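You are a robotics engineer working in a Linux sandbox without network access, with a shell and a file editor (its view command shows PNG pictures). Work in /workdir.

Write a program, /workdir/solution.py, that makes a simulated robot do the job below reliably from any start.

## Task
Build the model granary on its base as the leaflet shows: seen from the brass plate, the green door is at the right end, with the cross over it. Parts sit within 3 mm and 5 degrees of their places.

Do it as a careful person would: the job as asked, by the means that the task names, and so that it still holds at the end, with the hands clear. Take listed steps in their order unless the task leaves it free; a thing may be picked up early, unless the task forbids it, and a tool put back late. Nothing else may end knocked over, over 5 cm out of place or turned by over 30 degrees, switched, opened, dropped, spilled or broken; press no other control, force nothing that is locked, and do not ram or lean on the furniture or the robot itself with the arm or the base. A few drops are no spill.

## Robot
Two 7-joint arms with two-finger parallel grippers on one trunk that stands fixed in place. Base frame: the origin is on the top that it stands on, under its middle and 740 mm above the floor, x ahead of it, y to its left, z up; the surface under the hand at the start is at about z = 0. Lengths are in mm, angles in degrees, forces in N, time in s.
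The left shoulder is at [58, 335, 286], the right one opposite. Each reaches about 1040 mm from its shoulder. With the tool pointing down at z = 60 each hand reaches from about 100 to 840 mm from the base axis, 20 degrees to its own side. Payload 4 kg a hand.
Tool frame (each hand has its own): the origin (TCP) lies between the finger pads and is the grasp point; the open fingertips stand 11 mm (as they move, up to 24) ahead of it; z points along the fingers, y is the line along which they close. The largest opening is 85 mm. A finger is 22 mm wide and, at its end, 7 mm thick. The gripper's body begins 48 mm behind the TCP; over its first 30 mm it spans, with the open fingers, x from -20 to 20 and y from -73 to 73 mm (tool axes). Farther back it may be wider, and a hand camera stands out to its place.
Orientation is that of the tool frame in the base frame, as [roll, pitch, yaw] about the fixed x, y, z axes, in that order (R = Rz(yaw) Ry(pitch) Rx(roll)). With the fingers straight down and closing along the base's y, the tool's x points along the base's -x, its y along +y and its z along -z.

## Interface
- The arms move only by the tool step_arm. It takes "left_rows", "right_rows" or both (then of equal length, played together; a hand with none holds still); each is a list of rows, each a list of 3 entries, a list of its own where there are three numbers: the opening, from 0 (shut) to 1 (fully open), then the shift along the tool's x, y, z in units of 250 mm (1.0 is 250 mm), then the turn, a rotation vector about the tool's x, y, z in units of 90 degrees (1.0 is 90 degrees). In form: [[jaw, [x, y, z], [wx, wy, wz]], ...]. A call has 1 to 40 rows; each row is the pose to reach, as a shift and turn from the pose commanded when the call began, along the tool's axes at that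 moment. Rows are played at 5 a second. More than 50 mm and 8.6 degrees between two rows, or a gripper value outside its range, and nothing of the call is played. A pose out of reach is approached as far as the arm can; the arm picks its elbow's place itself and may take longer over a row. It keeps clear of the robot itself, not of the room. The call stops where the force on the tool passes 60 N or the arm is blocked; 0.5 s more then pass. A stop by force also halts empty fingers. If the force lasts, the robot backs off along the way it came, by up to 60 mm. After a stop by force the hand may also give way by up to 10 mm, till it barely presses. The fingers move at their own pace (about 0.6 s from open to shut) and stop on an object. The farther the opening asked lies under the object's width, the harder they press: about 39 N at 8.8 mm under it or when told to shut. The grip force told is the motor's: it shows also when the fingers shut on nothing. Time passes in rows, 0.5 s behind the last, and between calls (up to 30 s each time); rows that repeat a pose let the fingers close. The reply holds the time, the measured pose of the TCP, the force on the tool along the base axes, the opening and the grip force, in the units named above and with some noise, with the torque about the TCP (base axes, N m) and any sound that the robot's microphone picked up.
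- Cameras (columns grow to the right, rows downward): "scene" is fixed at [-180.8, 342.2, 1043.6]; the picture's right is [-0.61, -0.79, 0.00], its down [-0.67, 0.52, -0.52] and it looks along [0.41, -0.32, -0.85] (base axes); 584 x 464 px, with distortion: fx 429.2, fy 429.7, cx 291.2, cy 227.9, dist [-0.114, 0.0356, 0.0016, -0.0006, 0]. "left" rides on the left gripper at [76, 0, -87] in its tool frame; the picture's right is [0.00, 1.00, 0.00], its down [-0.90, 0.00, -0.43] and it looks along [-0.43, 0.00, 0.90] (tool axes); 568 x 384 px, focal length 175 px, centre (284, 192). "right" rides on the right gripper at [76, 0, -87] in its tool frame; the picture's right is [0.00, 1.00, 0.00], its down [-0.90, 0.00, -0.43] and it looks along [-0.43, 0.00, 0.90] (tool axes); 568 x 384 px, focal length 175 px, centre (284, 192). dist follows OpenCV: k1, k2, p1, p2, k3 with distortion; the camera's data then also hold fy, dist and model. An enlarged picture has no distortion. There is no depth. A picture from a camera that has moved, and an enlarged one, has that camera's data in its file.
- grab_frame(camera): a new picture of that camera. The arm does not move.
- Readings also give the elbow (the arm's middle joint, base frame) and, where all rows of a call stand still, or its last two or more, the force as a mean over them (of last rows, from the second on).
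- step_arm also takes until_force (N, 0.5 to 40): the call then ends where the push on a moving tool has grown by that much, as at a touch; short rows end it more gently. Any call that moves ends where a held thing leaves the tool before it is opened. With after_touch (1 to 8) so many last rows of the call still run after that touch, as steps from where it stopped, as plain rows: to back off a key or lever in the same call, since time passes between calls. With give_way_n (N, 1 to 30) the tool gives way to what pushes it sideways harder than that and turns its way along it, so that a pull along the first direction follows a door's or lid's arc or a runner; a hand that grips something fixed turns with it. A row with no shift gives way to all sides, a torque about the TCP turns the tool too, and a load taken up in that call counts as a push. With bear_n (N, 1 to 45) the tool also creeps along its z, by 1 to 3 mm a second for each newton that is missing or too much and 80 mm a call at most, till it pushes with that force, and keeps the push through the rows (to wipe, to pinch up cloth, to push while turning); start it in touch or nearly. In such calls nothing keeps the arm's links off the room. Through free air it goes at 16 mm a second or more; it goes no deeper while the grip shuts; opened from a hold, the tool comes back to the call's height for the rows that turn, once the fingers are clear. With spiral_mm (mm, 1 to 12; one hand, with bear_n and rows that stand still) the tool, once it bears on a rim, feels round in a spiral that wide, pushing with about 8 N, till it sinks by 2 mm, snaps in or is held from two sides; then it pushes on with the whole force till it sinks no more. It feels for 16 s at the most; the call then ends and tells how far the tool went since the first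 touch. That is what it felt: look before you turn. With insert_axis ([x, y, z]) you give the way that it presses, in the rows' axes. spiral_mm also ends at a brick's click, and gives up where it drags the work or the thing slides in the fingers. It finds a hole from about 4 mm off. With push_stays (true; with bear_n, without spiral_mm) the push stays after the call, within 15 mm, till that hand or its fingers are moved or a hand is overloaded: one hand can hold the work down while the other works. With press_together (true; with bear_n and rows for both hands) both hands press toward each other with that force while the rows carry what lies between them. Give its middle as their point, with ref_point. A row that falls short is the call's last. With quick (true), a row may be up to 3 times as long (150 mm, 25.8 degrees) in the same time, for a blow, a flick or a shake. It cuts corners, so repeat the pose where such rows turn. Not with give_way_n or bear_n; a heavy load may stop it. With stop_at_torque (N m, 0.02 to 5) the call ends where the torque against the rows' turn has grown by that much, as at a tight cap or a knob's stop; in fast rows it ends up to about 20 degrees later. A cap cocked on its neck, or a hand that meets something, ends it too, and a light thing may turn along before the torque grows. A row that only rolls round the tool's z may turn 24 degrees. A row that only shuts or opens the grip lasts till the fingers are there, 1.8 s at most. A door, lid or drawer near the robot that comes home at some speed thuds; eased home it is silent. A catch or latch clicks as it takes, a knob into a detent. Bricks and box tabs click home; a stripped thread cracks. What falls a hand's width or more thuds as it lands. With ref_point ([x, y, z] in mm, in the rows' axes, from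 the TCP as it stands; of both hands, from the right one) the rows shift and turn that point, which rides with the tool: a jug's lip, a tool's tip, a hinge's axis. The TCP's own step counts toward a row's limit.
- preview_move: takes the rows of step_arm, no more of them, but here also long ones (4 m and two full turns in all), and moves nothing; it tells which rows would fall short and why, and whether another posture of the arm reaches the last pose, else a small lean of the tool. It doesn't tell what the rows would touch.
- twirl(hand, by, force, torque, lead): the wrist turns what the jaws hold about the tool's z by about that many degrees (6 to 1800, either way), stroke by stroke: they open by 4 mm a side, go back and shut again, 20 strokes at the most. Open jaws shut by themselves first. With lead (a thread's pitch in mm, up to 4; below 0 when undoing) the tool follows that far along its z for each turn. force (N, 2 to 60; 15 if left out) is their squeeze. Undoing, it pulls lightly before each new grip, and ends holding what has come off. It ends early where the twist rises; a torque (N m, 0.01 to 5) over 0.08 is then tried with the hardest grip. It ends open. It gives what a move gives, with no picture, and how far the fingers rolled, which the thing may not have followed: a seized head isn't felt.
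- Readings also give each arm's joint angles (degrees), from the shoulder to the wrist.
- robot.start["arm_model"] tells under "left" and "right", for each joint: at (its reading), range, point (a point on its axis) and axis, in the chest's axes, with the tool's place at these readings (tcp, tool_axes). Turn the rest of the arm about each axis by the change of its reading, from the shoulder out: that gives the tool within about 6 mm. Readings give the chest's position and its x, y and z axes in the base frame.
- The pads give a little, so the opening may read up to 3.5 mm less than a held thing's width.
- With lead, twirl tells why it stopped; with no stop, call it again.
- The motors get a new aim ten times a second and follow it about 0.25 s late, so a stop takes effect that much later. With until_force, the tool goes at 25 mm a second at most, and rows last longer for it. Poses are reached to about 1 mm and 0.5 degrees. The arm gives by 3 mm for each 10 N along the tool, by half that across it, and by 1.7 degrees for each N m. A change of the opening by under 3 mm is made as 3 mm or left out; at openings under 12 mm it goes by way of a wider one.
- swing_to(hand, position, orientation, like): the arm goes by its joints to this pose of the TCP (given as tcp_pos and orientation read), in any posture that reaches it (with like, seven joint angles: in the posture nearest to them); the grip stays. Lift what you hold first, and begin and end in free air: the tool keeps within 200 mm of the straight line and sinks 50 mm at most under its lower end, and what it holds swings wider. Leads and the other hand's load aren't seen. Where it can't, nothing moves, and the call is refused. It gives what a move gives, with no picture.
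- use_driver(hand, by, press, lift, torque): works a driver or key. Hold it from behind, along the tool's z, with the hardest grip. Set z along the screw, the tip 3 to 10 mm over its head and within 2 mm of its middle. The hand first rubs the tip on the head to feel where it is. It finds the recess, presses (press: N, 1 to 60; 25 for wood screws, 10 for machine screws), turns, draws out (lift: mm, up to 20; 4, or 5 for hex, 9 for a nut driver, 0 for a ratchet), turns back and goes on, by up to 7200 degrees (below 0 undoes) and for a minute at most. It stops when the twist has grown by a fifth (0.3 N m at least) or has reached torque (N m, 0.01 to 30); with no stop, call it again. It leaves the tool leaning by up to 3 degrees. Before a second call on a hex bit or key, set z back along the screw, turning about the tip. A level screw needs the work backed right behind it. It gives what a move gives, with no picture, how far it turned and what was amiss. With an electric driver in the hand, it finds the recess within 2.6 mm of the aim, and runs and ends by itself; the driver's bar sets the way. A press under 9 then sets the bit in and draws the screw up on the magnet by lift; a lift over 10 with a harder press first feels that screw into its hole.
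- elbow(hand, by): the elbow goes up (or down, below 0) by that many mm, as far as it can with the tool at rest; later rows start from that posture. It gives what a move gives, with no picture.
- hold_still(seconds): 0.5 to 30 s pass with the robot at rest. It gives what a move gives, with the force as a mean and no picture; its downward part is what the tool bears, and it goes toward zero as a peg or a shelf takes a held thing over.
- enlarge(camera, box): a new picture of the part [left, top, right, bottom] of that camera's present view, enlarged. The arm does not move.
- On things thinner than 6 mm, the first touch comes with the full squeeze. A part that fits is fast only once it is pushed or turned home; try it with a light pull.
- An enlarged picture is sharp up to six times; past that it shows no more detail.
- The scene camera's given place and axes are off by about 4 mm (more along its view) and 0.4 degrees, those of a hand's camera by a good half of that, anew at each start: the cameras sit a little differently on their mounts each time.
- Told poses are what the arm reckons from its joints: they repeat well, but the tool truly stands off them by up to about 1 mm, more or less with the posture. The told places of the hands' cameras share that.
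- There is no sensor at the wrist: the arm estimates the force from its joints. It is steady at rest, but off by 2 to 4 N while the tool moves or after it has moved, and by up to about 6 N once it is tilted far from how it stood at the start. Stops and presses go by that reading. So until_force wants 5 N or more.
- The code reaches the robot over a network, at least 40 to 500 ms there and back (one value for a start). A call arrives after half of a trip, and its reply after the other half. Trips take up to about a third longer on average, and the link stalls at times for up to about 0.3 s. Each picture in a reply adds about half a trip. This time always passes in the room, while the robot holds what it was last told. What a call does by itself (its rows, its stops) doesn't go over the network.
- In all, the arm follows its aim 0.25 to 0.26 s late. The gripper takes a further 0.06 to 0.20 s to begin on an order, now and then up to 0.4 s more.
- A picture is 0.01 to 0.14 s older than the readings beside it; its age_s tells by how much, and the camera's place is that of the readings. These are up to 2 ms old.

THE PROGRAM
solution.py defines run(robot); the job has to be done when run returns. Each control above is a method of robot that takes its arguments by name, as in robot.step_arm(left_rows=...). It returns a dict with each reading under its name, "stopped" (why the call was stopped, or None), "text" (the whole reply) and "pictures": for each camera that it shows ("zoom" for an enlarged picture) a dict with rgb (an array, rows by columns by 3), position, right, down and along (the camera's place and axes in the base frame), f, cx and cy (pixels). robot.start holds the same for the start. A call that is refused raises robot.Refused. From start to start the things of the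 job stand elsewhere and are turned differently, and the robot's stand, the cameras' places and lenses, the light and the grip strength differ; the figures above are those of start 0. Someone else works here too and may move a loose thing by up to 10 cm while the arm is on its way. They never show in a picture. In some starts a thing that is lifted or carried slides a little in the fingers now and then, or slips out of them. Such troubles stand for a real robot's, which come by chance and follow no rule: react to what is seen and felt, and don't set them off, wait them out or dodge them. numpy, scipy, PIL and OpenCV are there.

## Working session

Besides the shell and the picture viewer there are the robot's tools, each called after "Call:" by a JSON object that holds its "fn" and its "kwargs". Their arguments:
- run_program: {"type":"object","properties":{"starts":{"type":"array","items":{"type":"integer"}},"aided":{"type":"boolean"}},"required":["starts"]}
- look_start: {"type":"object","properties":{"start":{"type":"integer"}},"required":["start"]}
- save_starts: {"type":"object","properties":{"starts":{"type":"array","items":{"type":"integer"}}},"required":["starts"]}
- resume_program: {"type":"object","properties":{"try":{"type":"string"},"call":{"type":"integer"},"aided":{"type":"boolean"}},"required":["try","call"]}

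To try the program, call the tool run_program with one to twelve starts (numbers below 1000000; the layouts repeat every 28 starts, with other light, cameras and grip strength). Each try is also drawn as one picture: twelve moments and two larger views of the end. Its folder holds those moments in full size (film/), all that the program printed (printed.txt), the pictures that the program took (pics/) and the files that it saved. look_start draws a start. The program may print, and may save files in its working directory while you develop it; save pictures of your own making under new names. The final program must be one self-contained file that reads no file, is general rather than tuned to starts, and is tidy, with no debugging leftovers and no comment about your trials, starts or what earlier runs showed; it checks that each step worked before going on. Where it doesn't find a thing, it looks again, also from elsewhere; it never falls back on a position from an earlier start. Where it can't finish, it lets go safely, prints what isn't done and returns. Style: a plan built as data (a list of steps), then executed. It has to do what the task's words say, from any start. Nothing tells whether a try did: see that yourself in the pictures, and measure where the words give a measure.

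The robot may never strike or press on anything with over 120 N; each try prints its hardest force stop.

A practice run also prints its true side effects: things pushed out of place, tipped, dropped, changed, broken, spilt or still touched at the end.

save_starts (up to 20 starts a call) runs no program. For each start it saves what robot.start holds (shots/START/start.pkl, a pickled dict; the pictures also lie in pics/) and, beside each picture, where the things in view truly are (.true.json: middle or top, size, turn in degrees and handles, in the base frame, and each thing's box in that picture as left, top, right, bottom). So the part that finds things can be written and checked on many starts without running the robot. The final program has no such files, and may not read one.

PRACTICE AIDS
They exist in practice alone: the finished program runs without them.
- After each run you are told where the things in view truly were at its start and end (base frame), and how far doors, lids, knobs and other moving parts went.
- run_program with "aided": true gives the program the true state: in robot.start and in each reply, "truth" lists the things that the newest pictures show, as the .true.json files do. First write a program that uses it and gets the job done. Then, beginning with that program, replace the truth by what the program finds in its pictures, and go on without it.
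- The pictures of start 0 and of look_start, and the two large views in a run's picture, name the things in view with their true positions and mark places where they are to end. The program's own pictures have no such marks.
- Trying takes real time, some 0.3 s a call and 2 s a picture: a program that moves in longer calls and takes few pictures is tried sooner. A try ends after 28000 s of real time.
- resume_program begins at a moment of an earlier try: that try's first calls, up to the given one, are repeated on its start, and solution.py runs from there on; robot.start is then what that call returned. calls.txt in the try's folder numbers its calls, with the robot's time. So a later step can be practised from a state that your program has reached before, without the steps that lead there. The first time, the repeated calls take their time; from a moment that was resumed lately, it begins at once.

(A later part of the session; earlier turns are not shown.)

```bash
cd /workdir; cat src/g_find.py src/h_cell.py
```

```text
# ---------------------------------------------------------------- finding things on the table

LEVELS = (3.0, 9.0, 15.0, 27.0, 43.0, 56.0, 68.0)
PAINTS = ("table", "red", "wood", "grey")


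def paints(view):
    """For each pixel, how much it looks like each of PAINTS."""
    if view.paints is None:
        red, blue = np.subtract(tints(view), np.reshape(view.tint, (2, 1, 1)), dtype=np.float32)
        table, brick = np.clip((red + 0.17) / 0.1, 0, 1), np.clip((-0.47 - red) / 0.12, 0, 1)
        wood = np.clip(blue / 0.1, 0, 1) * (1 - table - brick)
        view.paints = np.dstack([table, brick, wood, 1 - table - brick - wood])
    return view.paints


def unexplained(view, known, table):
    """The view's paints, with nothing said where it looks past the table or at a known body."""
    covered = ndimage.binary_dilation(view.silhouette([*known, *view.screens]), iterations=3)
    return paints(view) * (view.silhouette([table]) & ~covered)[..., None]


def evidence(images, views, grid):
    """For each of PAINTS, level and cell: how well the views agree that there is such paint."""
    seen = np.array([sum(grid.rectify(view, image, level) for view, image in zip(views, images)) for level in LEVELS])
    table, red, wood, grey = np.moveaxis(seen / (seen.sum(-1, keepdims=True) + 0.7), -1, 0)
    return np.array([np.minimum(2.5 * table, 1.0), red - 3 * table, wood + 0.5 * (grey + red) - 3 * table,
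                     grey + 0.3 * wood - 3 * table])


def template(kind, rest):
    """Probes in and closely round a resting thing, as rows of x, y, level, paint and weight."""
    things = [(kind, rest)] + [(part, rest @ place) for part, place in kind.cargo]
    corners = np.vstack([carry(pose, part.shape.corners) for part, pose in things])
    dice = np.random.default_rng(0)
    levels = dice.integers(0, np.searchsorted(LEVELS, corners[:, 2].max()), 8000)
    points = np.column_stack([dice.uniform(corners.min(0)[:2] - 10, corners.max(0)[:2] + 10, (8000, 2)), np.take(LEVELS, levels)])
    distances = np.array([part.shape.distance(carry(inverse(pose), points)) for part, pose in things])
    paint = np.take([PAINTS.index(part.paint) for part, _ in things], distances.argmin(0))
    outside = np.min([part.shape.distance(carry(inverse(pose), points - drop * UP))
                      for part, pose in things for drop in (-20, -10, 0, 10, 20)], axis=0)
    inside, halo = np.flatnonzero(distances.min(0) < -0.7)[:130], np.flatnonzero((outside > 3.5) & (outside < 10))[:110]
    return np.vstack([np.column_stack([points[inside, :2], levels[inside], paint[inside], np.full(len(inside), 0.6 / len(inside))]),
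                      np.column_stack([points[halo, :2], levels[halo], 0 * halo, np.full(len(halo), 0.4 / len(halo))])])


def likely_poses(kind, rest, maps, grid, count):
    """The places where the evidence suits a thing that rests in this way, the best first."""
    probes = template(kind, rest)
    middle = probes[probes[:, 3] > 0, :2].mean(0)
    probes[:, :2] -= middle
    extent = np.abs(probes[:, :2]).max()
    pad = int(1.5 * extent / grid.cell) + 6
    padded = np.pad(maps.astype(np.float32), ((0, 0), (0, 0), (pad, pad), (pad, pad)))
    layers = np.ravel_multi_index((probes[:, 3].astype(int), probes[:, 2].astype(int), pad, pad), padded.shape)

    def scores(cells, yaw):
        steps = np.round(carry(turn(z=yaw), probes[:, :3])[:, :2] / grid.cell).astype(int)
        return padded.ravel()[(cells @ [1, padded.shape[3]])[:, None] + (layers + steps @ [1, padded.shape[3]])] @ probes[:, 4]

    stride = 1 if extent < 60 else 3
    used = np.unique(probes[probes[:, 3] > 0, 2]).astype(int)
    cells = np.argwhere(maps[1:, used, ::stride, ::stride].max((0, 1)) > 0.3)[:, ::-1] * stride
    span = 360.0 / len(kind.symmetries) if rest[2, 2] > 0.99 else 360.0
    yaws = np.arange(0.0, span, 15.0 if extent < 60 else 5.0)
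    table = np.array([scores(cells, yaw) for yaw in yaws])
    found = []
    while len(found) < count and table.size and table.max() > 0.3:
        k, cell = np.unravel_index(table.argmax(), table.shape)
        found.append(shift(*(grid.low + cells[cell] * grid.cell)) @ turn(z=yaws[k]) @ shift(*-middle) @ rest)
        table[:, np.linalg.norm(cells - cells[cell], axis=1) * grid.cell < max(18.0, extent / 2)] = 0.0
    return found


def likeness(body, views, images):
    """How well a body's silhouette covers one unexplained patch in the views: 1 for a perfect match."""
    hit = missed = 0.0
    for view, image in zip(views, images):
        pixels = view.project(carry(body.pose, body.shape.corners))
        if view.shows(pixels).any():
            low, high = np.maximum(pixels.min(0) - 8, 0).astype(int), (pixels.max(0) + 9).astype(int)
            window = np.s_[low[1]:high[1], low[0]:high[0]]
            inside, table, thing = view.silhouette([body])[window], image[window][..., 0], image[window][..., 1:].sum(-1)
            core = ndimage.binary_erosion(inside)
            ring = ndimage.binary_dilation(inside, iterations=6) & ~ndimage.binary_dilation(inside, iterations=2)
            hit += thing[inside].sum()
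            missed += 3 * table[core].sum() + 1.5 * thing[ring].sum()
    return hit / (hit + missed + 100.0)


def overlap(body, others):
    """Whether a body reaches well into one of the others."""
    points = carry(body.pose, body.shape.skin(5.0))
    return any(min(clearance(points, [other], 0.0), clearance(carry(other.pose, other.shape.skin(5.0)), [body], 0.0))
               < -2.0 - 0.04 * body.shape.radius for other in others)


def recognise(wanted, views, known, table, least):
    """Those of the wanted kinds of thing that the views show beside the known bodies, at least so plainly."""
    grid = Grid(table.shape.corners.min(0)[:2], table.shape.corners.max(0)[:2], 2.5)
    images = [unexplained(view, known, table) for view in views]
    maps = evidence(images, views, grid)
    guesses = []
    for kind in dict.fromkeys(wanted):
        for rest in kind.rests:
            upright = rest is kind.rests[0]
            wide = ((4, 4, 0, 0, 0, 20) if kind.small else (12, 12, 0, 0, 0, 5)) if upright else (6, 6, 3, 15, 15, 15)
            fine = (4, 4, 0, 0, 0, 10 if kind.small else 3) if upright else (3, 3, 3, 10, 10, 10)
            for pose in likely_poses(kind, rest, maps, grid, 2 + upright * wanted.count(kind)):
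                near = [view for view in views if view.shows(view.project(carry(pose, kind.shape.corners))).any()]
                cargo = [Body(part.shape, pose @ place) for part, place in kind.cargo]
                found = fit(Body(kind.shape, pose), near, known + cargo, freedom(wide), freedom(fine))
                quality = found.support * likeness(Body(kind.shape, found.pose), views, images) - 0.05 * (not upright)
                if quality > least:
                    guesses.append((quality, kind, found.pose))
    wanted, accepted = list(wanted), []
    for _, kind, pose in sorted(guesses, key=lambda guess: -guess[0]):
        if kind in wanted and not overlap(Body(kind.shape, pose), known + [thing.body for thing in accepted]):
            wanted.remove(kind)
            accepted.append(Thing(kind, pose))
            accepted[-1].q = _
    return accepted


def panel_contrast(panel, pose, views, bodies):
    """How much a panel's tint stands out from the face round it, and how many pixels of it tell so."""
    normal = pose[:3, :3] @ panel.normal
    inner, outer = (carry(pose, points) for points in (panel.inner, panel.outer))
    contrast = area = 0.0
    for view in views:
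        sight = view.eye - inner.mean(0)
        seen = [points[view.shows(view.project(points), 2) & ~hidden(view.eye, points, bodies + view.screens)] for points in (inner, outer)]
        if unit(sight) @ normal > 0.2 and min(map(len, seen)) > 4:
            logs = [np.log(view.colours(view.project(points)) + 6.0) for points in seen]
            pixels = panel.area * len(seen[0]) / len(inner) * (unit(sight) @ normal) * view.focus ** 2 / (sight @ sight)
            contrast += pixels * (np.median(logs[0], axis=0) - np.median(logs[1], axis=0)) @ panel.hue
            area += pixels
    return contrast / (area + 1e-9), area


# ---------------------------------------------------------------- the table with both arms over it

LARGE = (BASE, ROOF, FLOOR, WALL_RACK, LEAFLET, TRAY, GABLE_RACK)
SMALL = (PILLAR,) * 6 + (CAPSTONE,) * 6 + (CROSS, PINNACLE)
SURVEY_HEIGHT = 335.0

Obstacles = namedtuple("Obstacles", "bodies cloud tall")


class Cell:
    """Knows where things are, and moves the arms between them."""

    def __init__(self, robot):
        self.arms = [Arm(robot, name) for name in ("left", "right")]
        self.things, self.missing = [], list(LARGE + SMALL)
        self.corners = table_outline([View(picture) for picture in robot.start["pictures"].values()])
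        self.top = Body(Shape([np.array([[x, y, z] for x, y in self.corners for z in (-1.0, 0.0)])]), np.eye(4))
        middles = (self.corners + np.roll(self.corners, 1, 0)) / 2
        self.outward = unit(middles - self.corners.mean(0))
        self.rims = (middles * self.outward).sum(1)
        half_widths = np.linalg.norm(middles - self.corners.mean(0), axis=1)
        self.long_sides = half_widths < half_widths.mean()
        self.set_bounds(self.long_sides & (self.rims > 200.0))

    def set_bounds(self, walls):
        """Keep the arms inside those of the table's edges where a wall may stand, and near its ends."""
        self.bounds = self.rims + np.where(walls, -25.0, np.where(self.long_sides, 400.0, 90.0))
        self.rests = {}
        for arm in self.arms:
            poses = [arm.cartesian([290.0, arm.side * azimuth, 350.0, 0.0, 0.0, 0.0]) for azimuth in range(70, -31, -10)]
            self.rests[arm] = next((pose for pose in poses if self.within_bounds(carry(pose, gripper(OPENING)[1].corners), 15.0)), poses[-1])

    def within_bounds(self, points, margin=0.0):
        return (points[..., :2] @ self.outward.T + margin < self.bounds).all()

    def on_table(self, points, margin=0.0):
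        return (points[..., :2] @ self.outward.T + margin < self.rims).all(-1)

    def other(self, arm):
        return self.arms[1 - self.arms.index(arm)]

    def bodies(self, *without):
        return [Body(MAST, np.eye(4))] + [thing.body for thing in self.things if thing not in without]

    def obstacles(self, arm, *without, now=False):
        """What an arm must keep off, the other one being at rest or where it is now."""
        other = self.other(arm)
        rest = other.aim if now else self.rests[other]
        idle = [other.links(rest, other.postures([rest])[1][0]), Body(gripper(OPENING)[1], rest), Body(CAMERA_CASE, rest)]
        bodies = self.bodies(arm.load, *without) + idle + [Body(arm.column, np.eye(4))]
        cloud = np.vstack([carry(pose, shape.skin(5.0 if shape.radius < 160 else 14.0)) for shape, pose in bodies])
        return Obstacles(bodies, cloud[cloud[:, 2] > 1.0], [body for body in bodies[:-1] if body.shape.radius > 160])

    def room(self, arm, pose, hand, obstacles, enough):
        """How near the hand comes to the obstacles, up to enough; below zero if the arm cannot be there."""
        (strain,), (elbow,) = arm.postures([pose])
        forearm = np.linspace(elbow, carry(pose, -WRIST * UP), 5)
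        hand = hand + [Body(CAMERA_CASE, pose)]
        corners = np.vstack([carry(body.pose, body.shape.corners) for body in hand])
        if not (np.isfinite(strain) and self.within_bounds(corners) and self.within_bounds(forearm, 40.0)):
            return -1.0
        if clearance(forearm, obstacles.tall, 70.0) < 70.0 or min(lowest(hand[1]), lowest(hand[-1])) < 6.0:
            return -1.0
        low, high = corners.min(0) - enough, corners.max(0) + enough
        cloud = obstacles.cloud[obstacles.cloud[:, 2] > low[2]]
        least = clearance(cloud[((cloud > low) & (cloud < high)).all(1)], hand, enough)
        return clearance(corners, obstacles.bodies, least) if 0.0 < least < min(enough, 8.0) else least

    def routes(self, arm, goal):
        """Free ways to a pose, the shortest first: up, round the shoulder, and down."""
        start, end = arm.polar_now(), arm.polar(goal)
        obstacles = self.obstacles(arm, now=True)

        def room(pose, enough):
            hand = arm.hand(pose, arm.width)
            return min(*map(lowest, hand), self.room(arm, pose, hand, obstacles, enough))

        near_ends = min(room(arm.aim, 12.0), room(goal, 12.0)) - 3.0
        detours = itertools.product((0.0, 35.0, 70.0, 120.0, 180.0, 260.0), (1000.0, 520.0, 400.0, 290.0))
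        for lift, radius in sorted(detours, key=lambda way: way[0] + 1.2 * max(0.0, max(start[0], end[0]) - way[1])):
            if radius == 1000.0 or radius < max(start[0], end[0]):
                high = [arm.raised(polar, max(start[2], end[2]) + lift) for polar in (start, end)]
                drawn = [np.array([min(polar[0], radius), *polar[1:]]) for polar in high]
                legs = [arm.arc(a, b) for a, b in itertools.pairwise([start, high[0], *drawn, high[1], end])]
                if (all(room(pose, 22.0) >= 22.0 for leg in legs[1:4] for pose in leg)
                        and all(room(pose, 12.0) >= near_ends for pose in legs[0] + legs[4])):
                    yield [pose for leg in legs for pose in leg + leg[-1:]][:-1]

    def travel(self, arm, goal):
        if not self.at_rest(self.other(arm)) and goal is not self.rests[arm]:
            self.park(self.other(arm))
        for path in itertools.islice(self.routes(arm, goal), 5):
            if not path or arm.can_follow(path[::-max(2, len(path) // 20)][::-1]):
                stopped = arm.follow(path)
                if stopped:
                    raise Trouble(f"the {arm.name} arm stopped on its way: {stopped}")
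                return
        raise Trouble(f"the {arm.name} arm finds no way to {goal[:3, 3].round()}")

    def at_rest(self, arm):
        return max(apart(arm.aim, self.rests[arm])) < 5.0

    def park(self, arm):
        self.travel(arm, self.rests[arm])

    def stations(self, points, count):
        """Arms and poses, clear above everything, from which the points are all seen from several sides."""
        choices = []
        for arm in self.arms:
            obstacles = self.obstacles(arm)
            rings = ((270.0, 12.0), (300.0, -5.0), (430.0, 0.0), (580.0, 0.0), (760.0, -25.0))
            for (radius, lean), azimuth, spin in itertools.product(rings, range(-75, 106, 20), (0.0, -80.0, 80.0)):
                pose = arm.cartesian([radius, arm.side * azimuth, SURVEY_HEIGHT, 0.0, lean, spin])
                if pose[1, 3] * arm.side > -60.0 and pose[0, 3] > 0.0:
                    view = arm.view_from(pose)
                    pixels, steepness = view.project(points), -unit(points - view.eye)[:, 2]
                    seen = view.shows(pixels, 25) & (pixels[:, 1] < 205)
                    if seen.any() and self.room(arm, pose, view.screens, obstacles, 30.0) >= 30.0:
                        seen &= ~hidden(view.eye, points, obstacles.tall + [Body(arm.column, np.eye(4))])
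                        choices.append((arm, pose, seen * np.clip((steepness - 0.5) / 0.25, 0, 1), view.eye))
        sights, eyes = (np.array([choice[k] for choice in choices]) for k in (2, 3))
        chosen, covered, fresh = [], np.zeros(len(points)), np.ones(len(choices))
        for _ in range(min(count, len(choices))):
            best = np.argmax(fresh * (sights @ 0.5 ** covered))
            chosen.append(choices[best][:2])
            covered += sights[best]
            fresh *= np.clip(np.linalg.norm(eyes - eyes[best], axis=1) / 160.0, 0, 1)
        return chosen

    def look_round(self, points, count):
        """Wide pictures of the points from several stations, as lists by arm."""
        views = {arm: [] for arm in self.arms}
        stations = self.stations(points, count)
        while stations:
            def effort(k):
                arm, pose = stations[k]
                change = (arm.polar(pose) - arm.polar_now()) * [1.0, 8.0, 1.0, 5.0, 5.0, 5.0]
                return np.linalg.norm(change) + 5000.0 * self.at_rest(arm)

            arm, pose = stations.pop(min(range(len(stations)), key=effort))
            try:
                self.travel(arm, pose)
            except Trouble:
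                continue
            for half, shown in zip(([0, 20, 284, 212], [284, 20, 568, 212]), (np.less, np.greater)):
                if shown(arm.view_from(pose).project(points)[:, 0], 284).any():
                    views[arm].append(self.screened(arm.enlarge(half)))
        return views

    def spots(self, spacing):
        """Points all over that part of the table which the arms reach."""
        points = Grid(self.corners.min(0), self.corners.max(0), spacing).points.reshape(-1, 2)
        points = np.column_stack([points, np.zeros(len(points))])
        nearest = np.min([np.linalg.norm(points[:, :2] - arm.shoulder[:2], axis=1) for arm in self.arms], axis=0)
        return points[self.on_table(points, 20.0) & (nearest < 1040.0) & (nearest > 60.0) & (points[:, 0] > -40.0)]

    def screened(self, view):
        """The view, knowing where both arms may be in its way."""
        for arm in self.arms:
            view.screens.append(arm.links(arm.pose, arm.elbow))
            if np.linalg.norm(view.eye - arm.pose[:3, 3]) > 150.0:
                view.screens += arm.hand(arm.pose, arm.width) + [Body(CAMERA_CASE, arm.pose)]
        return view

    def first_survey(self):
        """Look over the whole table with both hands; returns each arm's views."""
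        for arm in self.arms:
            start = arm.polar_now()
            high = arm.raised(start, max(start[2], SURVEY_HEIGHT))
            arm.follow(arm.arc(start, high) + arm.arc(high, high * [1, 1, 1, 0, 0, 0]))
            arm.raise_elbow()
        return self.look_round(self.spots(40.0), 15)

    def identify(self, views, kinds, least):
        """Add those missing things of the given kinds that the views show, with what they carry."""
        wanted = [kind for kind in self.missing if kind in kinds]
        known = self.bodies() + [Body(arm.column, np.eye(4)) for arm in self.arms]
        for thing in recognise(wanted, views, known, self.top, least) if wanted else ():
            self.missing.remove(thing.kind)
            self.things.append(thing)
            for kind, place in thing.kind.cargo:
                self.things.append(Thing(kind, thing.pose @ place))
                self.things[-1].carrier = thing

    def of_kind(self, kind):
        return [thing for thing in self.things if thing.kind is kind]

    def identify_all(self, views, small=True):
        for kind in LARGE:
            self.identify(views, [kind], 0.12)
        for least in (0.5, 0.42, 0.34, 0.26) * small:
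            self.identify(views, SMALL, least)

    def take_stock(self, by_arm):
        """Calibrate the hand cameras on the large things, then find everything."""
        views = sum(by_arm.values(), [])
        for arm, own in by_arm.items():
            arm.tint = table_tint(own)
            for view in own:
                view.tint = arm.tint
        for small in (False, True):
            self.things, self.missing = [], list(LARGE + SMALL)
            self.identify_all(views, small)
            for arm, own in by_arm.items():
                arm.mount = calibrate(own, [thing.body for thing in self.things if thing.kind is not LEAFLET])
                for view in own:
                    view.remount(arm.mount)

    def with_panel(self, panel, choices, views):
        """Which of the choices, each a thing and a pose for it, has the panel; looks again if the views do not tell."""
        for _ in range(3):
            votes = []
            for thing, pose in choices:
                contrast, pixels = panel_contrast(panel, pose, views, self.bodies(thing))
                votes.append(np.clip(contrast - 0.18, -0.2, 0.2) * min(pixels, 200.0))
            if np.ptp(votes) > 8.0:
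                return choices[np.argmax(votes)]
            ahead = np.vstack([carry(pose, panel.outer + 40.0 * panel.normal) for _, pose in choices])
            views = views + sum(self.look_round(ahead, 5).values(), [])
        raise Trouble(f"the {panel.name} is not to be seen")

    def orient(self, views):
        """Tell the base's front by its plate, the door gable by its door, and the wall's side by the leaflet."""
        for leaflet in self.of_kind(LEAFLET):
            nearness = np.where(self.long_sides, self.rims - self.outward @ leaflet.pose[:2, 3], np.inf)
            self.set_bounds(nearness == nearness.min())
        if BASE in self.missing or GABLE_RACK in self.missing:
            raise Trouble("the base or the gables are not to be found")
        base, pose = self.with_panel(BRASS_PLATE, [(base, base.pose @ turn(z=yaw)) for base in self.of_kind(BASE) for yaw in (0, 180)], views)
        base.pose, base.place = pose, np.eye(4)
        gable, _ = self.with_panel(GREEN_DOOR, [(gable, gable.pose) for gable in self.of_kind(PLAIN_GABLE)], views)
        gable.kind, gable.shape = DOOR_GABLE, DOOR_GABLE.shape

    def relocate(self, thing, pose):
        """Note a thing's new pose; whatever it carries goes with it."""
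        for rider in self.things:
            if rider.carrier is thing:
                rider.pose = pose @ inverse(thing.pose) @ rider.pose
        thing.pose = pose
```

```bash
cd /workdir; cat src/i_plan.py src/j_steps.py src/k_build.py; cat devlog.py e9.py build.sh rs.py
```

```text
# ---------------------------------------------------------------- choosing arm and grasp

Site = namedtuple("Site", "pose rise")
Stance = namedtuple("Stance", "cost tool")
Leg = namedtuple("Leg", "cost arm grasp pick site")
HOVER = 22.0


class Planner:
    """Finds the easiest way to bring one thing from where it is to a site."""

    def __init__(self, cell, thing):
        self.cell, self.thing, self.kind = cell, thing, thing.kind
        self.obstacles = {arm: cell.obstacles(arm, thing) for arm in cell.arms}
        self.known = {}

    def strains(self, arm, grasps, site):
        """Tool poses for each grasp and each alike turn of the thing at a site, and how awkward they are."""
        tools = site.pose @ self.kind.symmetries @ np.array([grasp.tool for grasp in grasps])[:, None]
        flat = tools.reshape(-1, 4, 4)
        strain = np.maximum(arm.postures(flat)[0], arm.postures(shift(z=site.rise + HOVER) @ flat)[0])
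        return tools, strain.reshape(tools.shape[:2])

    def tightness(self, arm, tool, width, rise):
        """How closely the fingers pass other things on their way down to a pose: 0 is clear, infinite is blocked."""
        key = (arm, tool.round(2).tobytes(), width)
            least = 7.0 if lowest(Body(gripper(width)[0], tool)) > 0.9 else 0.0
            if any(apart(tool, other)[0] < 25.0 and apart(tool, other)[1] < 15.0 for other in arm.shunned):
                least = 0.0
            for lift in (0.0, *np.linspace(12.0, rise + HOVER + 25.0, 3)):
                pose = shift(z=lift) @ tool
                if least >= 1.5 and (lift < rise + HOVER or np.isfinite(arm.postures([pose])[0][0])):
                    hand = [Body(shape, pose) for shape in (*gripper(width + GAP), gripper(width)[0])]
                    least = self.cell.room(arm, pose, hand, self.obstacles[arm], least)
            self.known[key] = ((7.0 - least) / 2.5) ** 2 if least >= 1.5 else np.inf

    def stance(self, arm, grasp, site, tools, strains, limit=np.inf):
        """The best of the tool poses that one grasp leaves at a site."""
        best = Stance(limit, None)
        for k in np.argsort(strains):
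            if strains[k] < best.cost:
                best = min(best, Stance(strains[k] + self.tightness(arm, tools[k], grasp.width, site.rise), tools[k]), key=lambda s: s.cost)
        return best

    def stance_with(self, arm, grasp, site):
        tools, strains = self.strains(arm, [grasp], site)
        return self.stance(arm, grasp, site, tools[0], strains[0])

    def leg(self, start, end, limit=np.inf):
        """The easiest carry from one site to another in a single grasp, if there is one under the limit."""
        grasps, options, best = self.kind.grasps, [], None
        for arm in self.cell.arms:
            (picks, pick_strains), (puts, put_strains) = (self.strains(arm, grasps, site) for site in (start, end))
            for k, grasp in enumerate(grasps):
                bound = grasp.cost + pick_strains[k].min() + put_strains[k].min()
                options.append((bound, arm, grasp, (picks[k], pick_strains[k]), (puts[k], put_strains[k])))
        for bound, arm, grasp, picking, putting in sorted(options, key=lambda option: option[0]):
            if bound >= limit:
                break
            pick = self.stance(arm, grasp, start, *picking, limit - grasp.cost - putting[1].min())
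            if pick.tool is not None:
                put = self.stance(arm, grasp, end, *putting, limit - grasp.cost - pick.cost)
                if put.tool is not None:
                    limit = grasp.cost + pick.cost + put.cost
                    best = Leg(limit, arm, grasp, pick.tool, end)
        return best

    def free_sites(self, near):
        """Upright places for the thing on open table, the nearest to a point first."""
        points = self.cell.spots(25.0)
        points = points[np.argsort(np.linalg.norm(points - near, axis=1))]
        span = np.abs(self.kind.shape.corners[:, :2]).max() + 35.0
        cloud = np.vstack([obstacles.cloud for obstacles in self.obstacles.values()])
        points = points[self.cell.on_table(points, span) & (cKDTree(cloud[cloud[:, 2] < 130.0, :2]).query(points[:, :2])[0] > span)]
        turns = len(self.kind.symmetries)
        while len(points):
            yield from (Site(shift(*points[0]) @ turn(z=yaw), 0.0) for yaw in np.arange(0.0, 360.0 / turns, 30.0))
            points = points[np.linalg.norm(points - points[0], axis=1) > 70.0]

    def way(self, start, end):
        """The first leg of the easiest way to a site: straight there, or to a place from which it goes on in a new grasp."""
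        best = self.leg(start, end)
        limit = best.cost - self.kind.regrasp if best else np.inf
        if limit > 0.0:
            for site in itertools.islice(self.free_sites((start.pose[:3, 3] + end.pose[:3, 3]) / 2), 60):
                onward = self.leg(site, end, limit)
                first = onward and self.leg(start, site, limit - onward.cost)
                if first:
                    best, limit = first._replace(cost=first.cost + onward.cost + self.kind.regrasp), first.cost + onward.cost - 0.5
        return best


# ---------------------------------------------------------------- the plan

# A step brings a part of some kind to its place in the base's frame.  The part slides down into it over the
# last `rise` millimetres, guided by the parts of the steps that are named under `on`.
Step = namedtuple("Step", "name kind place rise on")

PLAN = [
    *(Step(f"pillar {k}", PILLAR, shift(x, y, 11.4), 10.6, ["base"]) for k, (x, y) in enumerate(SOCKETS, 1)),
    *(Step(f"capstone {k}", CAPSTONE, shift(x, y, 67.4), 21.0, [f"pillar {k}"]) for k, (x, y) in enumerate(SOCKETS, 1)),
    Step("floor", FLOOR, shift(z=77.9), 10.5, ["base"]),
    Step("door gable", DOOR_GABLE, shift(ENDS[0], 0, 89.9), 10.0, ["floor"]),
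    Step("plain gable", PLAIN_GABLE, shift(ENDS[1], 0, 89.9) @ turn(z=180), 10.0, ["floor"]),
    Step("front wall", WALL, shift(0, -38.1, 89.9), 73.5, ["door gable", "plain gable"]),
    Step("back wall", WALL, shift(0, 38.1, 89.9), 73.5, ["door gable", "plain gable"]),
    Step("roof", ROOF, shift(z=149.0), 36.0, ["door gable", "plain gable"]),
    Step("cross", CROSS, shift(ENDS[0], 0, 196.1), 10.1, ["roof"]),
    Step("pinnacle", PINNACLE, shift(ENDS[1], 0, 196.1), 10.1, ["roof"]),
]


# ---------------------------------------------------------------- carrying out the plan

ATTEMPTS = 8
PLAIN_SIGHT = 0.4
TOUCH = 7.0


class Lost(Trouble):
    """A thing is not where it was last seen."""

    def __init__(self, thing):
        super().__init__(f"the {thing.kind.name} is not where it was")
        self.thing = thing


def surroundings(body, margin):
    """The corners of a box round a body."""
    corners = body.shape.corners
    return carry(body.pose, box(*zip(corners.min(0) - margin, corners.max(0) + margin)))


def nearest_alike(kind, pose, other):
    """Of the turns of a pose that look alike, the one nearest to another pose."""
    return min(pose @ kind.symmetries, key=lambda alike: apart(alike, other)[1])


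class Builder:
    """Does the steps, and tries again where one fails."""

    def __init__(self, robot):
        self.cell = Cell(robot)
        self.built = {}

    def prepare(self):
        by_arm = self.cell.first_survey()
        self.cell.take_stock(by_arm)
        self.cell.orient(sum(by_arm.values(), []))
        self.built["base"], = self.cell.of_kind(BASE)

    def site(self, step):
        """Where a step's part belongs, going by the parts that guide it."""
        guides = [self.built[name] for name in step.on]
        planned, seen = (np.vstack([carry(getattr(guide, key), guide.shape.corners) for guide in guides]) for key in ("place", "pose"))
        spreads = [(points - points.mean(0)) @ [1, 1j, 0] for points in (planned, seen)]
        frame = shift(*seen.mean(0)) @ turn(z=np.angle(np.vdot(*spreads), deg=True)) @ shift(*-planned.mean(0))
        return Site(frame @ step.place, step.rise)

    def measure(self, thing, views, wide, fine):
        """Correct a thing's pose from the views."""
        found = fit(thing.body, views, self.cell.bodies(thing, *(arm.load for arm in self.cell.arms)), freedom(wide), freedom(fine))
        if found.support < PLAIN_SIGHT or found.count < 12:
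            raise Lost(thing)
        self.cell.relocate(thing, found.pose)

    def measure_load(self, arm):
        """Correct how the held part sits in the fingers."""
        part = arm.load
        view = arm.photograph(surroundings(Body(part.shape, arm.pose @ arm.held), 6.0))
        view.screens = view.screens[:2]
        for wide in ((3, 1, 3, 2, 5, 2), (9, 1.5, 9, 3, 20, 3)):
            found = fit(Body(part.shape, arm.pose @ arm.held), [view], [], freedom(wide, arm.pose), freedom((2, 0.5, 2, 1, 3, 1), arm.pose))
            if found.support >= PLAIN_SIGHT:
                arm.held, part.pose = inverse(arm.pose) @ found.pose, found.pose
                return view
        raise Trouble(f"the {part.kind.name} does not sit in the fingers as it should")

    def vantage(self, arm, hover, things, region):
        """A pose beside the hover from which the camera sees most of the things' edges within a region."""
        obstacles, best = self.cell.obstacles(arm), (0.0, hover)
        low, high = region.min(0), region.max(0)
        distances = (50.0, 130.0) if (high - low).max() > 200.0 else (50.0,)
        for distance, heading, lift in itertools.product(distances, range(0, 360, 45), (15.0, 50.0)):
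            pose = shift(*carry(turn(z=heading), [distance, 0.0, lift])) @ hover
            view, seen = arm.view_from(pose), 0.0
            for thing in things:
                points, stretch = edge_points(thing.body, view, self.cell.bodies(thing, arm.load), 5.0)
                inside = ((points > low) & (points < high)).all(1)
                seen += (np.linalg.norm(stretch, axis=1) / np.linalg.norm(points - view.eye, axis=1))[inside].sum()
            seen /= 1.0 + arm.postures([pose])[0][0]
            if seen > best[0] and self.cell.room(arm, pose, view.screens, obstacles, 14.0) >= 14.0:
                best = seen, pose
        return best[1]

    def approach(self, arm, hover, things, region):
        """Go to the hover by way of a second point of view; returns both pictures of the region."""
        views = []
        for pose in (self.vantage(arm, hover, things, region), hover):
            self.cell.travel(arm, pose)
            views.append(arm.photograph(region))
        return views

    def descend(self, arm, tool, step):
        """Go straight to a pose by feel; returns how far short of it a touch ended the move."""
        stopped = arm.move(tool, step, until_force=TOUCH)
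        if stopped and arm.load and arm.width < arm.grasp.width - 4.0:
            raise Lost(arm.load)
        return apart(arm.pose, tool)[0] if stopped else 0.0

    def pick(self, part, leg):
        arm, width = leg.arm, leg.grasp.width
        relative = inverse(part.pose) @ leg.pick
        tips = lowest(Body(gripper(width)[0], leg.pick))
        height = carry(part.pose, part.shape.corners)[:, 2].max() - tips + HOVER
        arm.set_jaw(width + GAP)
        views = self.approach(arm, shift(z=height) @ leg.pick, [part], surroundings(part.body, 18.0))
        if part.pose[2, 2] > 0.98:
            self.measure(part, views, (5, 5, 2, 0, 0, 10 if part.kind.small else 3), (3, 3, 1.5, 0, 0, 5))
        else:
            self.measure(part, views, (5, 5, 3, 10, 10, 10), (3, 3, 1.5, 5, 5, 5))
        tool = (nearest_alike(part.kind, part.pose, leg.pick @ inverse(relative))) @ relative
        arm.move(shift(z=height - HOVER + 6.0) @ tool, 15.0)
        if self.descend(arm, tool, 5.0) > 2.0:
            arm.move(shift(z=height) @ tool)
            raise Trouble(f"the fingers met something beside the {part.kind.name}")
        arm.set_jaw(width - 10.0)
        if abs(arm.width - width) > 4.0:
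            arm.set_jaw(width + GAP)
            arm.move(shift(z=height) @ tool)
            raise Lost(part)
        arm.load, arm.grasp, arm.held, part.carrier = part, leg.grasp, inverse(relative), None
        arm.move(shift(z=12.0) @ tool, 4.0)
        arm.move(shift(z=12.0 + HOVER) @ tool, 12.0)
        self.measure_load(arm)

    def release(self, arm):
        """Let go, and go up clear of the part."""
        part = arm.load
        part.pose = arm.pose @ arm.held
        arm.set_jaw(arm.grasp.width + GAP)
        arm.load = None
        height = carry(part.pose, part.shape.corners)[:, 2].max() - lowest(Body(gripper(arm.width)[0], arm.aim))
        arm.move(shift(z=height + HOVER) @ arm.aim, 12.0)

    def carrying_pose(self, arm, site):
        """The tool pose that puts the held part at a site."""
        stance = Planner(self.cell, arm.load).stance_with(arm, arm.grasp._replace(tool=inverse(arm.held)), site)
        if stance.tool is None:
            raise Trouble(f"the {arm.load.kind.name} cannot be put there in this grasp")
        return stance.tool

    def set_down(self, arm, site):
        part, tool = arm.load, self.carrying_pose(arm, site)
        self.cell.travel(arm, shift(z=HOVER) @ tool)
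        self.measure_load(arm)
        tool = nearest_alike(part.kind, site.pose, part.pose) @ inverse(arm.held)
        arm.move(shift(z=4.0) @ tool, 10.0)
        self.descend(arm, shift(z=-1.0) @ tool, 1.0)
        self.release(arm)

    def seat(self, arm, step):
        part, guides = arm.load, [self.built[name] for name in step.on]
        site = self.site(step)
        hover = shift(z=step.rise + HOVER) @ self.carrying_pose(arm, site)
        region = surroundings(Body(part.shape, site.pose), 28.0)
        if not part.kind.small:
            region = np.vstack([region] + [surroundings(guide.body, 5.0) for guide in guides])
        views = self.approach(arm, hover, guides, region)
        for guide in guides:
            self.measure(guide, views, (5, 5, 3, 0, 0, 2), (3, 3, 2, 0, 0, 1))
        self.measure_load(arm)
        target = nearest_alike(part.kind, self.site(step).pose, part.pose)
        tool = target @ inverse(arm.held)
        arm.move(shift(z=step.rise + 3.0) @ tool, 8.0)
        short = self.descend(arm, shift(z=max(step.rise - 10.0, 0.0)) @ tool, 1.2) or self.descend(arm, shift(z=-0.6) @ tool, 2.5)
        self.measure_load(arm)
        if part.pose[2, 3] - target[2, 3] > 3.0:
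            arm.move(hover, 8.0)
            raise Trouble(f"the {part.kind.name} does not go in")
        self.release(arm)
        self.check(arm, part, step)

    def check(self, arm, part, step):
        """See that a part sits in its place, and count it as built."""
        views = [arm.photograph(surroundings(part.body, 12.0))]
        self.measure(part, views, (3, 3, 3, 3, 3, 3), (2, 2, 1, 2, 2, 2))
        target = self.site(step).pose
        part.pose = nearest_alike(part.kind, part.pose, target)
        error = offset(target, part.pose)
        if np.linalg.norm(error[:3]) > 3.0 or np.linalg.norm(error[3:5]) > 4.0:
            raise Trouble(f"the {part.kind.name} sits askew")
        part.place, part.carrier = step.place, self.built["base"]
        self.built[step.name] = part

    def choose(self, step):
        """The loose part that is easiest to bring to a step's place, and its first leg."""
        site = self.site(step)
        parts = [thing for thing in self.cell.of_kind(step.kind) if thing.place is None]
        for part in sorted(parts, key=lambda thing: apart(thing.pose, site.pose)[0]):
            leg = Planner(self.cell, part).way(Site(part.pose, 12.0), site)
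            if leg:
                return part, leg, leg.site is site
        raise Trouble(f"no {step.kind.name} can be brought to its place")

    def attempt(self, step):
        arm = next((arm for arm in self.cell.arms if arm.load), None)
        while arm is None:
            part, leg, direct = self.choose(step)
            self.pick(part, leg)
            if direct:
                arm = leg.arm
            else:
                self.set_down(leg.arm, leg.site)
        self.seat(arm, step)


# ---- dev only
import pickle, time, sys, os, traceback, base64, zlib
np.set_printoptions(precision=2, suppress=True, linewidth=200)
KINDS = {k.name: k for k in list(globals().values()) if isinstance(k, Kind)}
SHAPES = {id(k.shape): k.name for k in KINDS.values()}
ARMS, CALLS, NOW, SAVE = [], [0], [0.0], [True]
def log(*a):
    print('[%d %.0fs]' % (CALLS[0], NOW[0]), *a, flush=True)
class Spy:
    def __init__(s, r):
        s.r, s.start, s.Refused = r, r.start, r.Refused
    def __getattr__(s, n):
        def call(**k):
            CALLS[0] += 1
            rep = getattr(s.r, n)(**k)
            NOW[0] = rep.get('time', NOW[0])
            if rep.get('stopped') or 'sound' in rep.get('text', ''):
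                log('  ', n, 'STOP', rep.get('stopped'), [l for l in rep['text'].split('\n') if 'sound' in l])
            s.last = rep
            return rep
        return call
def viewdict(v):
    return dict(jpg=cv2.imencode('.png', v.rgb)[1], pose=v.told, focus=v.focus, centre=v.centre, mount=inverse(v.told) @ v.pose, tint=v.tint, **getattr(v, 'extra', {}))
_enlarge = Arm.enlarge
def enlarge(self, box_):
    before = self.pose
    v = _enlarge(self, box_)
    v.extra = dict(hand=self.name, tool=self.pose, width=self.width, arms=[(a.pose, a.elbow, a.width) for a in ARMS], n=CALLS[0],
                   load=self.load and (self.load.kind.name, self.held), before=before)
    if SAVE[0]:
        os.makedirs('views', exist_ok=True); pickle.dump(viewdict(v), open('views/%04d.pkl' % CALLS[0], 'wb'))
    return v
Arm.enlarge = enlarge
_init = Arm.__init__
def init(self, *a):
    _init(self, *a); ARMS.append(self)
Arm.__init__ = init
FITS = []
_fit = fit
def fit(body, views, others, wide, fine):
    f = _fit(body, views, others, wide, fine)
    if len(views) <= 3 and sys._getframe(1).f_code.co_name != 'recognise':
        FITS.append(dict(kind=SHAPES.get(id(body.shape)), prior=body.pose, pose=f.pose, views=[v.extra['n'] for v in views], wide=wide, fine=fine, support=f.support,
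                         others=[(SHAPES[id(b.shape)], b.pose) for b in others if id(b.shape) in SHAPES], who=sys._getframe(1).f_code.co_name, screens=[len(v.screens) for v in views]))
        log('   fit#%d' % (len(FITS) - 1), FITS[-1]['who'], FITS[-1]['kind'], 'moved', offset(body.pose, f.pose), 'su %.2f n %d' % (f.support, f.count))
        pickle.dump(FITS, open('fits.pkl', 'wb'))
    return f
def wrap_method(cls, name, before=None, after=None):
    old = getattr(cls, name)
    def new(self, *a, **k):
        if before: before(self, *a, **k)
        r = old(self, *a, **k)
        if after: after(self, r, *a, **k)
        return r
    setattr(cls, name, new)
def tilt_of(p): return np.degrees(np.arccos(np.clip(-p[2, 2], -1, 1)))
wrap_method(Builder, 'pick', lambda s, part, leg: log(' pick', part.kind.name, part.pose[:3, 3], leg.arm.name, 'cost %.1f tilt %.0f width %.1f' % (leg.cost, tilt_of(leg.pick), leg.grasp.width)))
wrap_method(Builder, 'descend', None, lambda s, r, arm, tool, step: log('   descend short %.1f' % r, 'err', offset(tool, arm.pose), 'F', arm.force))
wrap_method(Arm, 'set_jaw', None, lambda s, r, w: log('   jaw %.1f -> %.1f %.0fN' % (w, s.width, s.squeeze), 'F', s.force) if s.squeeze > 5 else None)
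wrap_method(Builder, 'check', None, lambda s, r, arm, part, step: log(' placed', step.name, 'off', offset(s.site(step).pose, part.pose), 'in base', (inverse(s.built['base'].pose) @ part.pose)[:3, 3]))
def snapshot(b):
    T = b.cell.things
    ix = lambda t: None if t is None else T.index(t)
    return dict(calls=CALLS[0], things=[(t.kind.name, t.pose, t.place, ix(t.carrier)) for t in T], missing=[k.name for k in b.cell.missing], built={n: ix(t) for n, t in b.built.items()},
                cell={k: getattr(b.cell, k) for k in ('corners', 'bounds')}, rests=[b.cell.rests[a] for a in b.cell.arms],
                arms=[dict({k: v for k, v in a.__dict__.items() if k not in ('robot', 'column', 'load', 'grasp')}, load=ix(a.load), grasp=a.grasp and tuple(a.grasp)) for a in b.cell.arms])
def restore(robot, start, S):
    robot.start = start
    b = Builder(robot); c = b.cell
    c.things = [Thing(KINDS[n], p) for n, p, _, _ in S['things']]
    for t, (_, _, place, k) in zip(c.things, S['things']): t.place, t.carrier = place, None if k is None else c.things[k]
    c.missing = [KINDS[n] for n in S['missing']]; b.built = {n: c.things[k] for n, k in S['built'].items()}
    c.__dict__.update(S['cell']); c.rests = dict(zip(c.arms, S['rests']))
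    for a, d in zip(c.arms, S['arms']):
        a.__dict__.update(d); a.load = None if d['load'] is None else c.things[d['load']]; a.grasp = d['grasp'] and Grasp(*d['grasp'])
    CALLS[0] = S['calls']
    return b
def keep(b, name):
    os.makedirs('states', exist_ok=True); pickle.dump(snapshot(b), open('states/%04d_%s.pkl' % (CALLS[0], name.replace(' ', '_')), 'wb'))
def run(robot):
    robot=Spy(robot); pickle.dump(robot.start,open('start.pkl','wb'))
    b=Builder(robot); b.prepare(); log('missing',[k.name for k in b.cell.missing],[offset(np.eye(4),a.mount) for a in b.cell.arms], os.path.exists('/workdir/NOTES.md'))
    for st in PLAN:
        keep(b,st.name); log('STEP',st.name)
        for k in range(2):
            try: b.attempt(st); break
            except Trouble as t: log('TROUBLE',t)
        else: break
    keep(b,'end')
#!/bin/sh
cd /workdir; cat src/*.py > core.py
"offline: restore a saved state with the fake robot"
import sys,glob,pickle
src=open('/workdir/core.py').read()+open('/workdir/devlog.py').read()
exec(compile(src,'core+devlog','exec'))
import fake
SAVE[0]=False
def state(run,which=-1):
    run=sorted(glob.glob('/workdir/runs/'+run))[-1]
    f=sorted(glob.glob(run+'/states/*.pkl'))[which] if isinstance(which,int) else sorted(glob.glob(run+'/states/*%s*.pkl'%which))[0]
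    r=fake.Fake(0); st=pickle.load(open(run+'/start.pkl','rb')); r.state=dict(st)
    b=restore(r,st,pickle.load(open(f,'rb'))); r.cell=b.cell
    for a in b.cell.arms:
        r.state[a.name+'_tcp_pos']=a.pose[:3,3]; r.state[a.name+'_orientation']=Rotation.from_matrix(a.pose[:3,:3]).as_euler('xyz',degrees=True)
    return b
def views_of(run,b,lo,hi):
    run=sorted(glob.glob('/workdir/runs/'+run))[-1]; c=b.cell; W={a:[] for a in c.arms}
    old=[(a.pose,a.elbow,a.width) for a in c.arms]
    for f in sorted(glob.glob(run+'/views/*.pkl')):
        if lo<=int(f[-8:-4])<=hi:
            d=pickle.load(open(f,'rb')); P=d['pose']; arm=[a for a in c.arms if a.name==d['hand']][0]
            v=View(dict(rgb=cv2.imdecode(d['jpg'],-1),right=P[:3,0],down=P[:3,1],along=P[:3,2],position=P[:3,3],f=d['focus'],cx=d['centre'][0]+.5,cy=d['centre'][1]+.5),arm.mount,[Body(s,d['tool']) for s in gripper(d['width'])])
            v.tint=arm.tint; v.extra=d; v.name='%d %s'%(d['n'],d['hand'])
            for a,(p,e,w) in zip(c.arms,d['arms']): a.pose,a.elbow,a.width=p,e,w
            W[arm].append(c.screened(v))
    for a,(p,e,w) in zip(c.arms,old): a.pose,a.elbow,a.width=p,e,w
    return W
def crops(V,p,bodies,half=45,sc=3,n=4,images=None):
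    import dev; ims=[]
    for k,v in enumerate(V):
        u=v.project(np.array(p,float))
        if v.shows(u,5):
            if images is not None: keep=v.rgb; v.rgb=(np.clip(images[k]@np.array([[0,1,0],[1,0,0],[1,1,0],[1,1,1.]]),0,1)*255).astype(np.uint8)
            im=cv2.copyMakeBorder(dev.draw(v,bodies,sc=sc),half*sc,half*sc,half*sc,half*sc,cv2.BORDER_CONSTANT); x,y=(u*sc).astype(int)
            if images is not None: v.rgb=keep
            im=im[y:y+2*half*sc,x:x+2*half*sc].copy(); cv2.putText(im,v.name,(3,14),0,.5,(255,0,255),1); ims.append(im)
    return ims
```

View /workdir/start0/pics/000_scene.png

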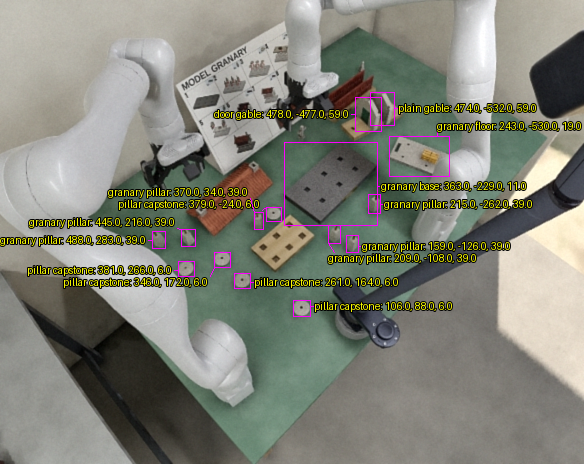

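```bash
cd /workdir; cat sf.py fake.py t16.py t11.py; ls runs | tail -20; cat runs/015_start0/printed.txt | head -120; df -h /workdir | tail -1
```

```text
from dev import *
import sys
a=[x for x in sys.argv[2:] if not x.startswith('-')]
run=sorted(glob.glob('runs/'+sys.argv[1]))[-1]
if '-v' in sys.argv: sheet([draw(runview(run,int(n)),[],gain=1.3) for n in a],min(len(a),2 if len(a)<5 else 3),sc=1 if len(a)<5 else .75)
else: showfits(run,list(map(int,a)),2 if '-2' in sys.argv else 3,prior='-p' in sys.argv,sc=1 if '-2' in sys.argv else .75)
from dev import *
class Fake:
    "kinematic stand-in for the robot"
    class Refused(Exception): pass
    def __init__(s,start):
        s.start=pickle.load(open(f'/workdir/shots/{start%28}/start.pkl','rb')); s.state=dict(s.start); s.t=0; s.cell=None
    def elbow(s,**k): return dict(s.state,stopped=None)
    def preview_move(s,**k): return {}
    def step_arm(s,**k):
        for arm in s.cell.arms:
            rows=k.get(arm.name+'_rows')
            if rows:
                for a,b in zip([[0,[0]*3,[0]*3]]+rows,rows):
                    assert np.linalg.norm(np.subtract(a[1],b[1]))*250<50 and np.degrees((Rotation.from_rotvec(np.multiply(a[2],np.pi/2)).inv()*Rotation.from_rotvec(np.multiply(b[2],np.pi/2))).magnitude())<8.6,(a,b)
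                j,p,w=rows[-1]; P=arm.aim@shift(*np.multiply(p,250))@turn(*np.multiply(w,90)); s.t+=.2*len(rows)+.7
                n=arm.name; s.state[n+'_tcp_pos']=P[:3,3]; s.state[n+'_orientation']=Rotation.from_matrix(P[:3,:3]).as_euler('xyz',degrees=True)
                s.state[n+'_gripper_width']=j*85; s.state[n+'_elbow']=arm.postures([P])[1][0]
                s.state[n+'_joint angles']=[0,0,0,0,0,0,-arm.side*arm.polar(P)[5]]
        return dict(s.state,stopped=None)
    def enlarge(s,camera,box):
        arm=[a for a in s.cell.arms if a.name==camera][0]; k=568/(box[2]-box[0])
        return {'pictures':{'zoom':dict(zip(("right","down","along","position"),(arm.pose@arm.lens)[:3].T),rgb=np.zeros((384,568,3),np.uint8),f=175.3*k,cx=(284-box[0])*k,cy=(192-box[1])*k)}}
def fakecell(s):
    r=Fake(s); c=Cell(r); r.cell=c; return r,c
from dev import *
import sys,time
for k in KINDS.values():
    t=time.time(); 
    if k.grips and len(sys.argv)<2: print(k.name,len(k.grasps),sorted({round(g.width,1) for g in k.grasps}),round(time.time()-t,1))
for s in map(int,sys.argv[1:]):
    r,c,W=loadfound(s); c.missing=[]; c.orient(sum(W.values(),[])); base=c.things[0]; out=[]; T=time.time()
    for a in c.arms: a.aim=a.pose=c.rests[a]
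    for st in PLAN:
        end=Site(base.pose@st.place,st.rise); t=time.time()
        opts=[(Planner(c,th).way(Site(th.pose,12),end),th) for th in [th for th in c.of_kind(st.kind) if th.place is None][:1]]
        leg,th=opts[0]
        if leg is None: out.append(st.name[:3]+':NONE')
        else: out.append('%s:%s%.1f/%d%s'%(st.name[:3],leg.arm.name[0],leg.cost,round(np.degrees(np.arccos(np.clip(-leg.pick[2,2],-1,1)))),'' if leg.site is end else 'VIA'))
        th.pose=end.pose; th.place=st.place
    print(s,'%.0fs'%(time.time()-T),' '.join(out),flush=True)
from dev import *
import sys,time
for s in map(int,sys.argv[1:]):
    r,c,W=survey2(s); V=sum(W.values(),[]); t=time.time()
    c.take_stock(W)
    print('start',s,'%.1f'%(time.time()-t),'missing',[k.name for k in c.missing],[offset(np.eye(4),a.mount) for a in W])
    T=truth(s); 
    for th in c.things:
        m=carry(th.pose,th.shape.centre)
        d,n=min([(np.linalg.norm(np.array(x['centre'])-m),x['name']) for x in T])
        if 2.5<d<40 or th.pose[2,2]<.99 or getattr(th,'q',1)<.45 or th.kind is PINNACLE: print('   %-12s q %.2f'%(th.kind.name,getattr(th,'q',0)),m.round(0),round(bearing(th.pose[:,0])),'up %.2f'%th.pose[2,2],'%.1f %s'%(d,n) if d<40 else '')
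    b=c.things[0]
    print('   plate',[np.round(panel_contrast(BRASS_PLATE,b.pose@turn(z=y),V,c.bodies(b)),2) for y in(0,180)],'door',[np.round(panel_contrast(GREEN_DOOR,g.pose,V,c.bodies(g)),2) for g in c.things if g.kind is PLAIN_GABLE])
    pickle.dump(([(th.kind.name,th.pose) for th in c.things],[a.mount for a in c.arms]),open(f'/tmp/found{s}.pkl','wb'))
012_start0
013_start0
013_start10
013_start24
014_start0
014_start10
014_start11
014_start13
014_start15
014_start2
014_start22
014_start23
014_start24
014_start26
014_start27
014_start7
015_start0
015_start11
015_start15
015_start2
[72 73s] missing [] [array([ 1.05, -0.61, -1.22, -0.16, -0.05,  0.18]), array([-1.76, -0.21,  0.41, -0.07, -0.01, -0.21])] True
[72 73s] STEP pillar 1
[72 73s]  pick pillar [ 209.96 -107.69    0.  ] left cost 0.0 tilt 0 width 20.8
[80 114s]    fit#0 measure pillar moved [-0.18 -0.21 -1.65  0.    0.    0.3 ] su 0.61 n 227
[82 118s]    descend short 0.0 err [ 1.32 -0.31 -1.02 -0.   -0.   -0.17] F [ 0.7 -2.2 -1.4]
[83 119s]    jaw 10.8 -> 20.8 34N F [ 0.8 -2.4 -1.3]
[86 121s]    fit#1 measure_load pillar moved [-1.02 -0.22  1.51  0.86  0.2   0.04] su 0.74 n 141
[93 130s]    fit#2 measure base moved [-0.13  0.07 -0.99  0.    0.    0.21] su 0.72 n 253
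[94 130s]    fit#3 measure_load pillar moved [ 0.2  -0.03  0.11 -0.06 -0.05 -0.06] su 0.80 n 138
[96 134s]    step_arm STOP stopped in row 7 (left hand): the force on the tool changed by as much as was asked; the commanded pose now lies on the row's line, as far along as the tool got []
[96 134s]    descend short 10.3 err [ 1.33 -0.33 10.16 -0.18 -0.31 -0.25] F [-1.1 -1.3 -2.1]
[97 134s]    fit#4 measure_load pillar moved [-0.09 -0.03  0.07 -0.    0.11 -0.04] su 0.77 n 137
[98 135s] TROUBLE the pillar does not go in
[104 138s]    fit#5 measure base moved [-0.51 -0.05 -0.27  0.    0.   -0.15] su 0.75 n 257
[105 138s]    fit#6 measure_load pillar moved [-0.01 -0.    0.09 -0.    0.08 -0.02] su 0.81 n 136
[107 142s]    descend short 0.0 err [-0.18 -0.01  0.69  0.17  0.14  0.54] F [-0.8  0.2  1. ]
[108 143s]    descend short 0.0 err [-0.28 -0.01  1.79  0.17  0.14  0.54] F [-0.9  0.5  2.6]
[109 143s]    fit#7 measure_load pillar moved [ 0.02 -0.01 -0.18  0.07 -0.17  0.02] su 0.77 n 136
[112 146s]    fit#8 measure pillar moved [-0.14 -0.22 -0.2  -0.18  0.31  0.2 ] su 0.89 n 115
[112 146s]  placed pillar 1 off [ 0.03 -0.11  0.43  0.05  0.03  0.65] in base [-77.89 -29.09  11.83]
[112 146s] STEP pillar 2
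[112 146s]  pick pillar [370.51  34.48   0.  ] left cost 0.0 tilt 0 width 20.8
[120 155s]    fit#9 measure pillar moved [ 0.01 -0.29 -0.11  0.    0.   -1.1 ] su 0.68 n 226
[122 159s]    descend short 0.0 err [-0.82  0.21  0.34  0.14  0.02  0.21] F [-0.1  0.2 -2.4]
[123 160s]    jaw 10.8 -> 20.3 34N F [-0.3  0.4 -2.2]
[126 162s]    fit#10 measure_load pillar moved [ 0.76  0.51 -1.06 -0.14 -0.13  0.36] su 0.75 n 132
[132 166s]    fit#11 measure base moved [ 0.27  0.    0.21  0.    0.   -0.12] su 0.77 n 238
[133 166s]    fit#12 measure_load pillar moved [-0.1  -0.05 -2.8   0.13 -0.3  -0.02] su 0.79 n 130
[135 170s]    descend short 0.0 err [-0.08  0.02  1.1   0.08  0.02  0.47] F [-1.4 -0.8  0.5]
[136 171s]    descend short 0.0 err [-0.08 -0.08  2.3   0.08  0.02  0.47] F [-1.6 -0.4  2.2]
[137 171s]    fit#13 measure_load pillar moved [ 0.18 -0.08 -0.64 -0.14  0.31  0.02] su 0.79 n 134
[140 175s]    fit#14 measure pillar moved [ 0.62 -0.29 -0.07  0.06 -0.77  0.05] su 0.76 n 115
[140 175s]  placed pillar 2 off [ 0.5   0.08  0.89  0.02 -0.43  0.47] in base [-77.99  29.6   12.29]
[140 175s] STEP pillar 3
[140 175s]  pick pillar [ 216.16 -261.4     0.  ] left cost 0.0 tilt 0 width 20.8
[144 179s] TROUBLE the left arm finds no way to [ 216. -261.  123.]
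[144 179s]  pick pillar [ 216.16 -261.4     0.  ] left cost 0.0 tilt 0 width 20.8
[148 182s] TROUBLE the left arm finds no way to [ 216. -261.  123.]
/dev/vda        252G  2.4G   79G   3% /
```

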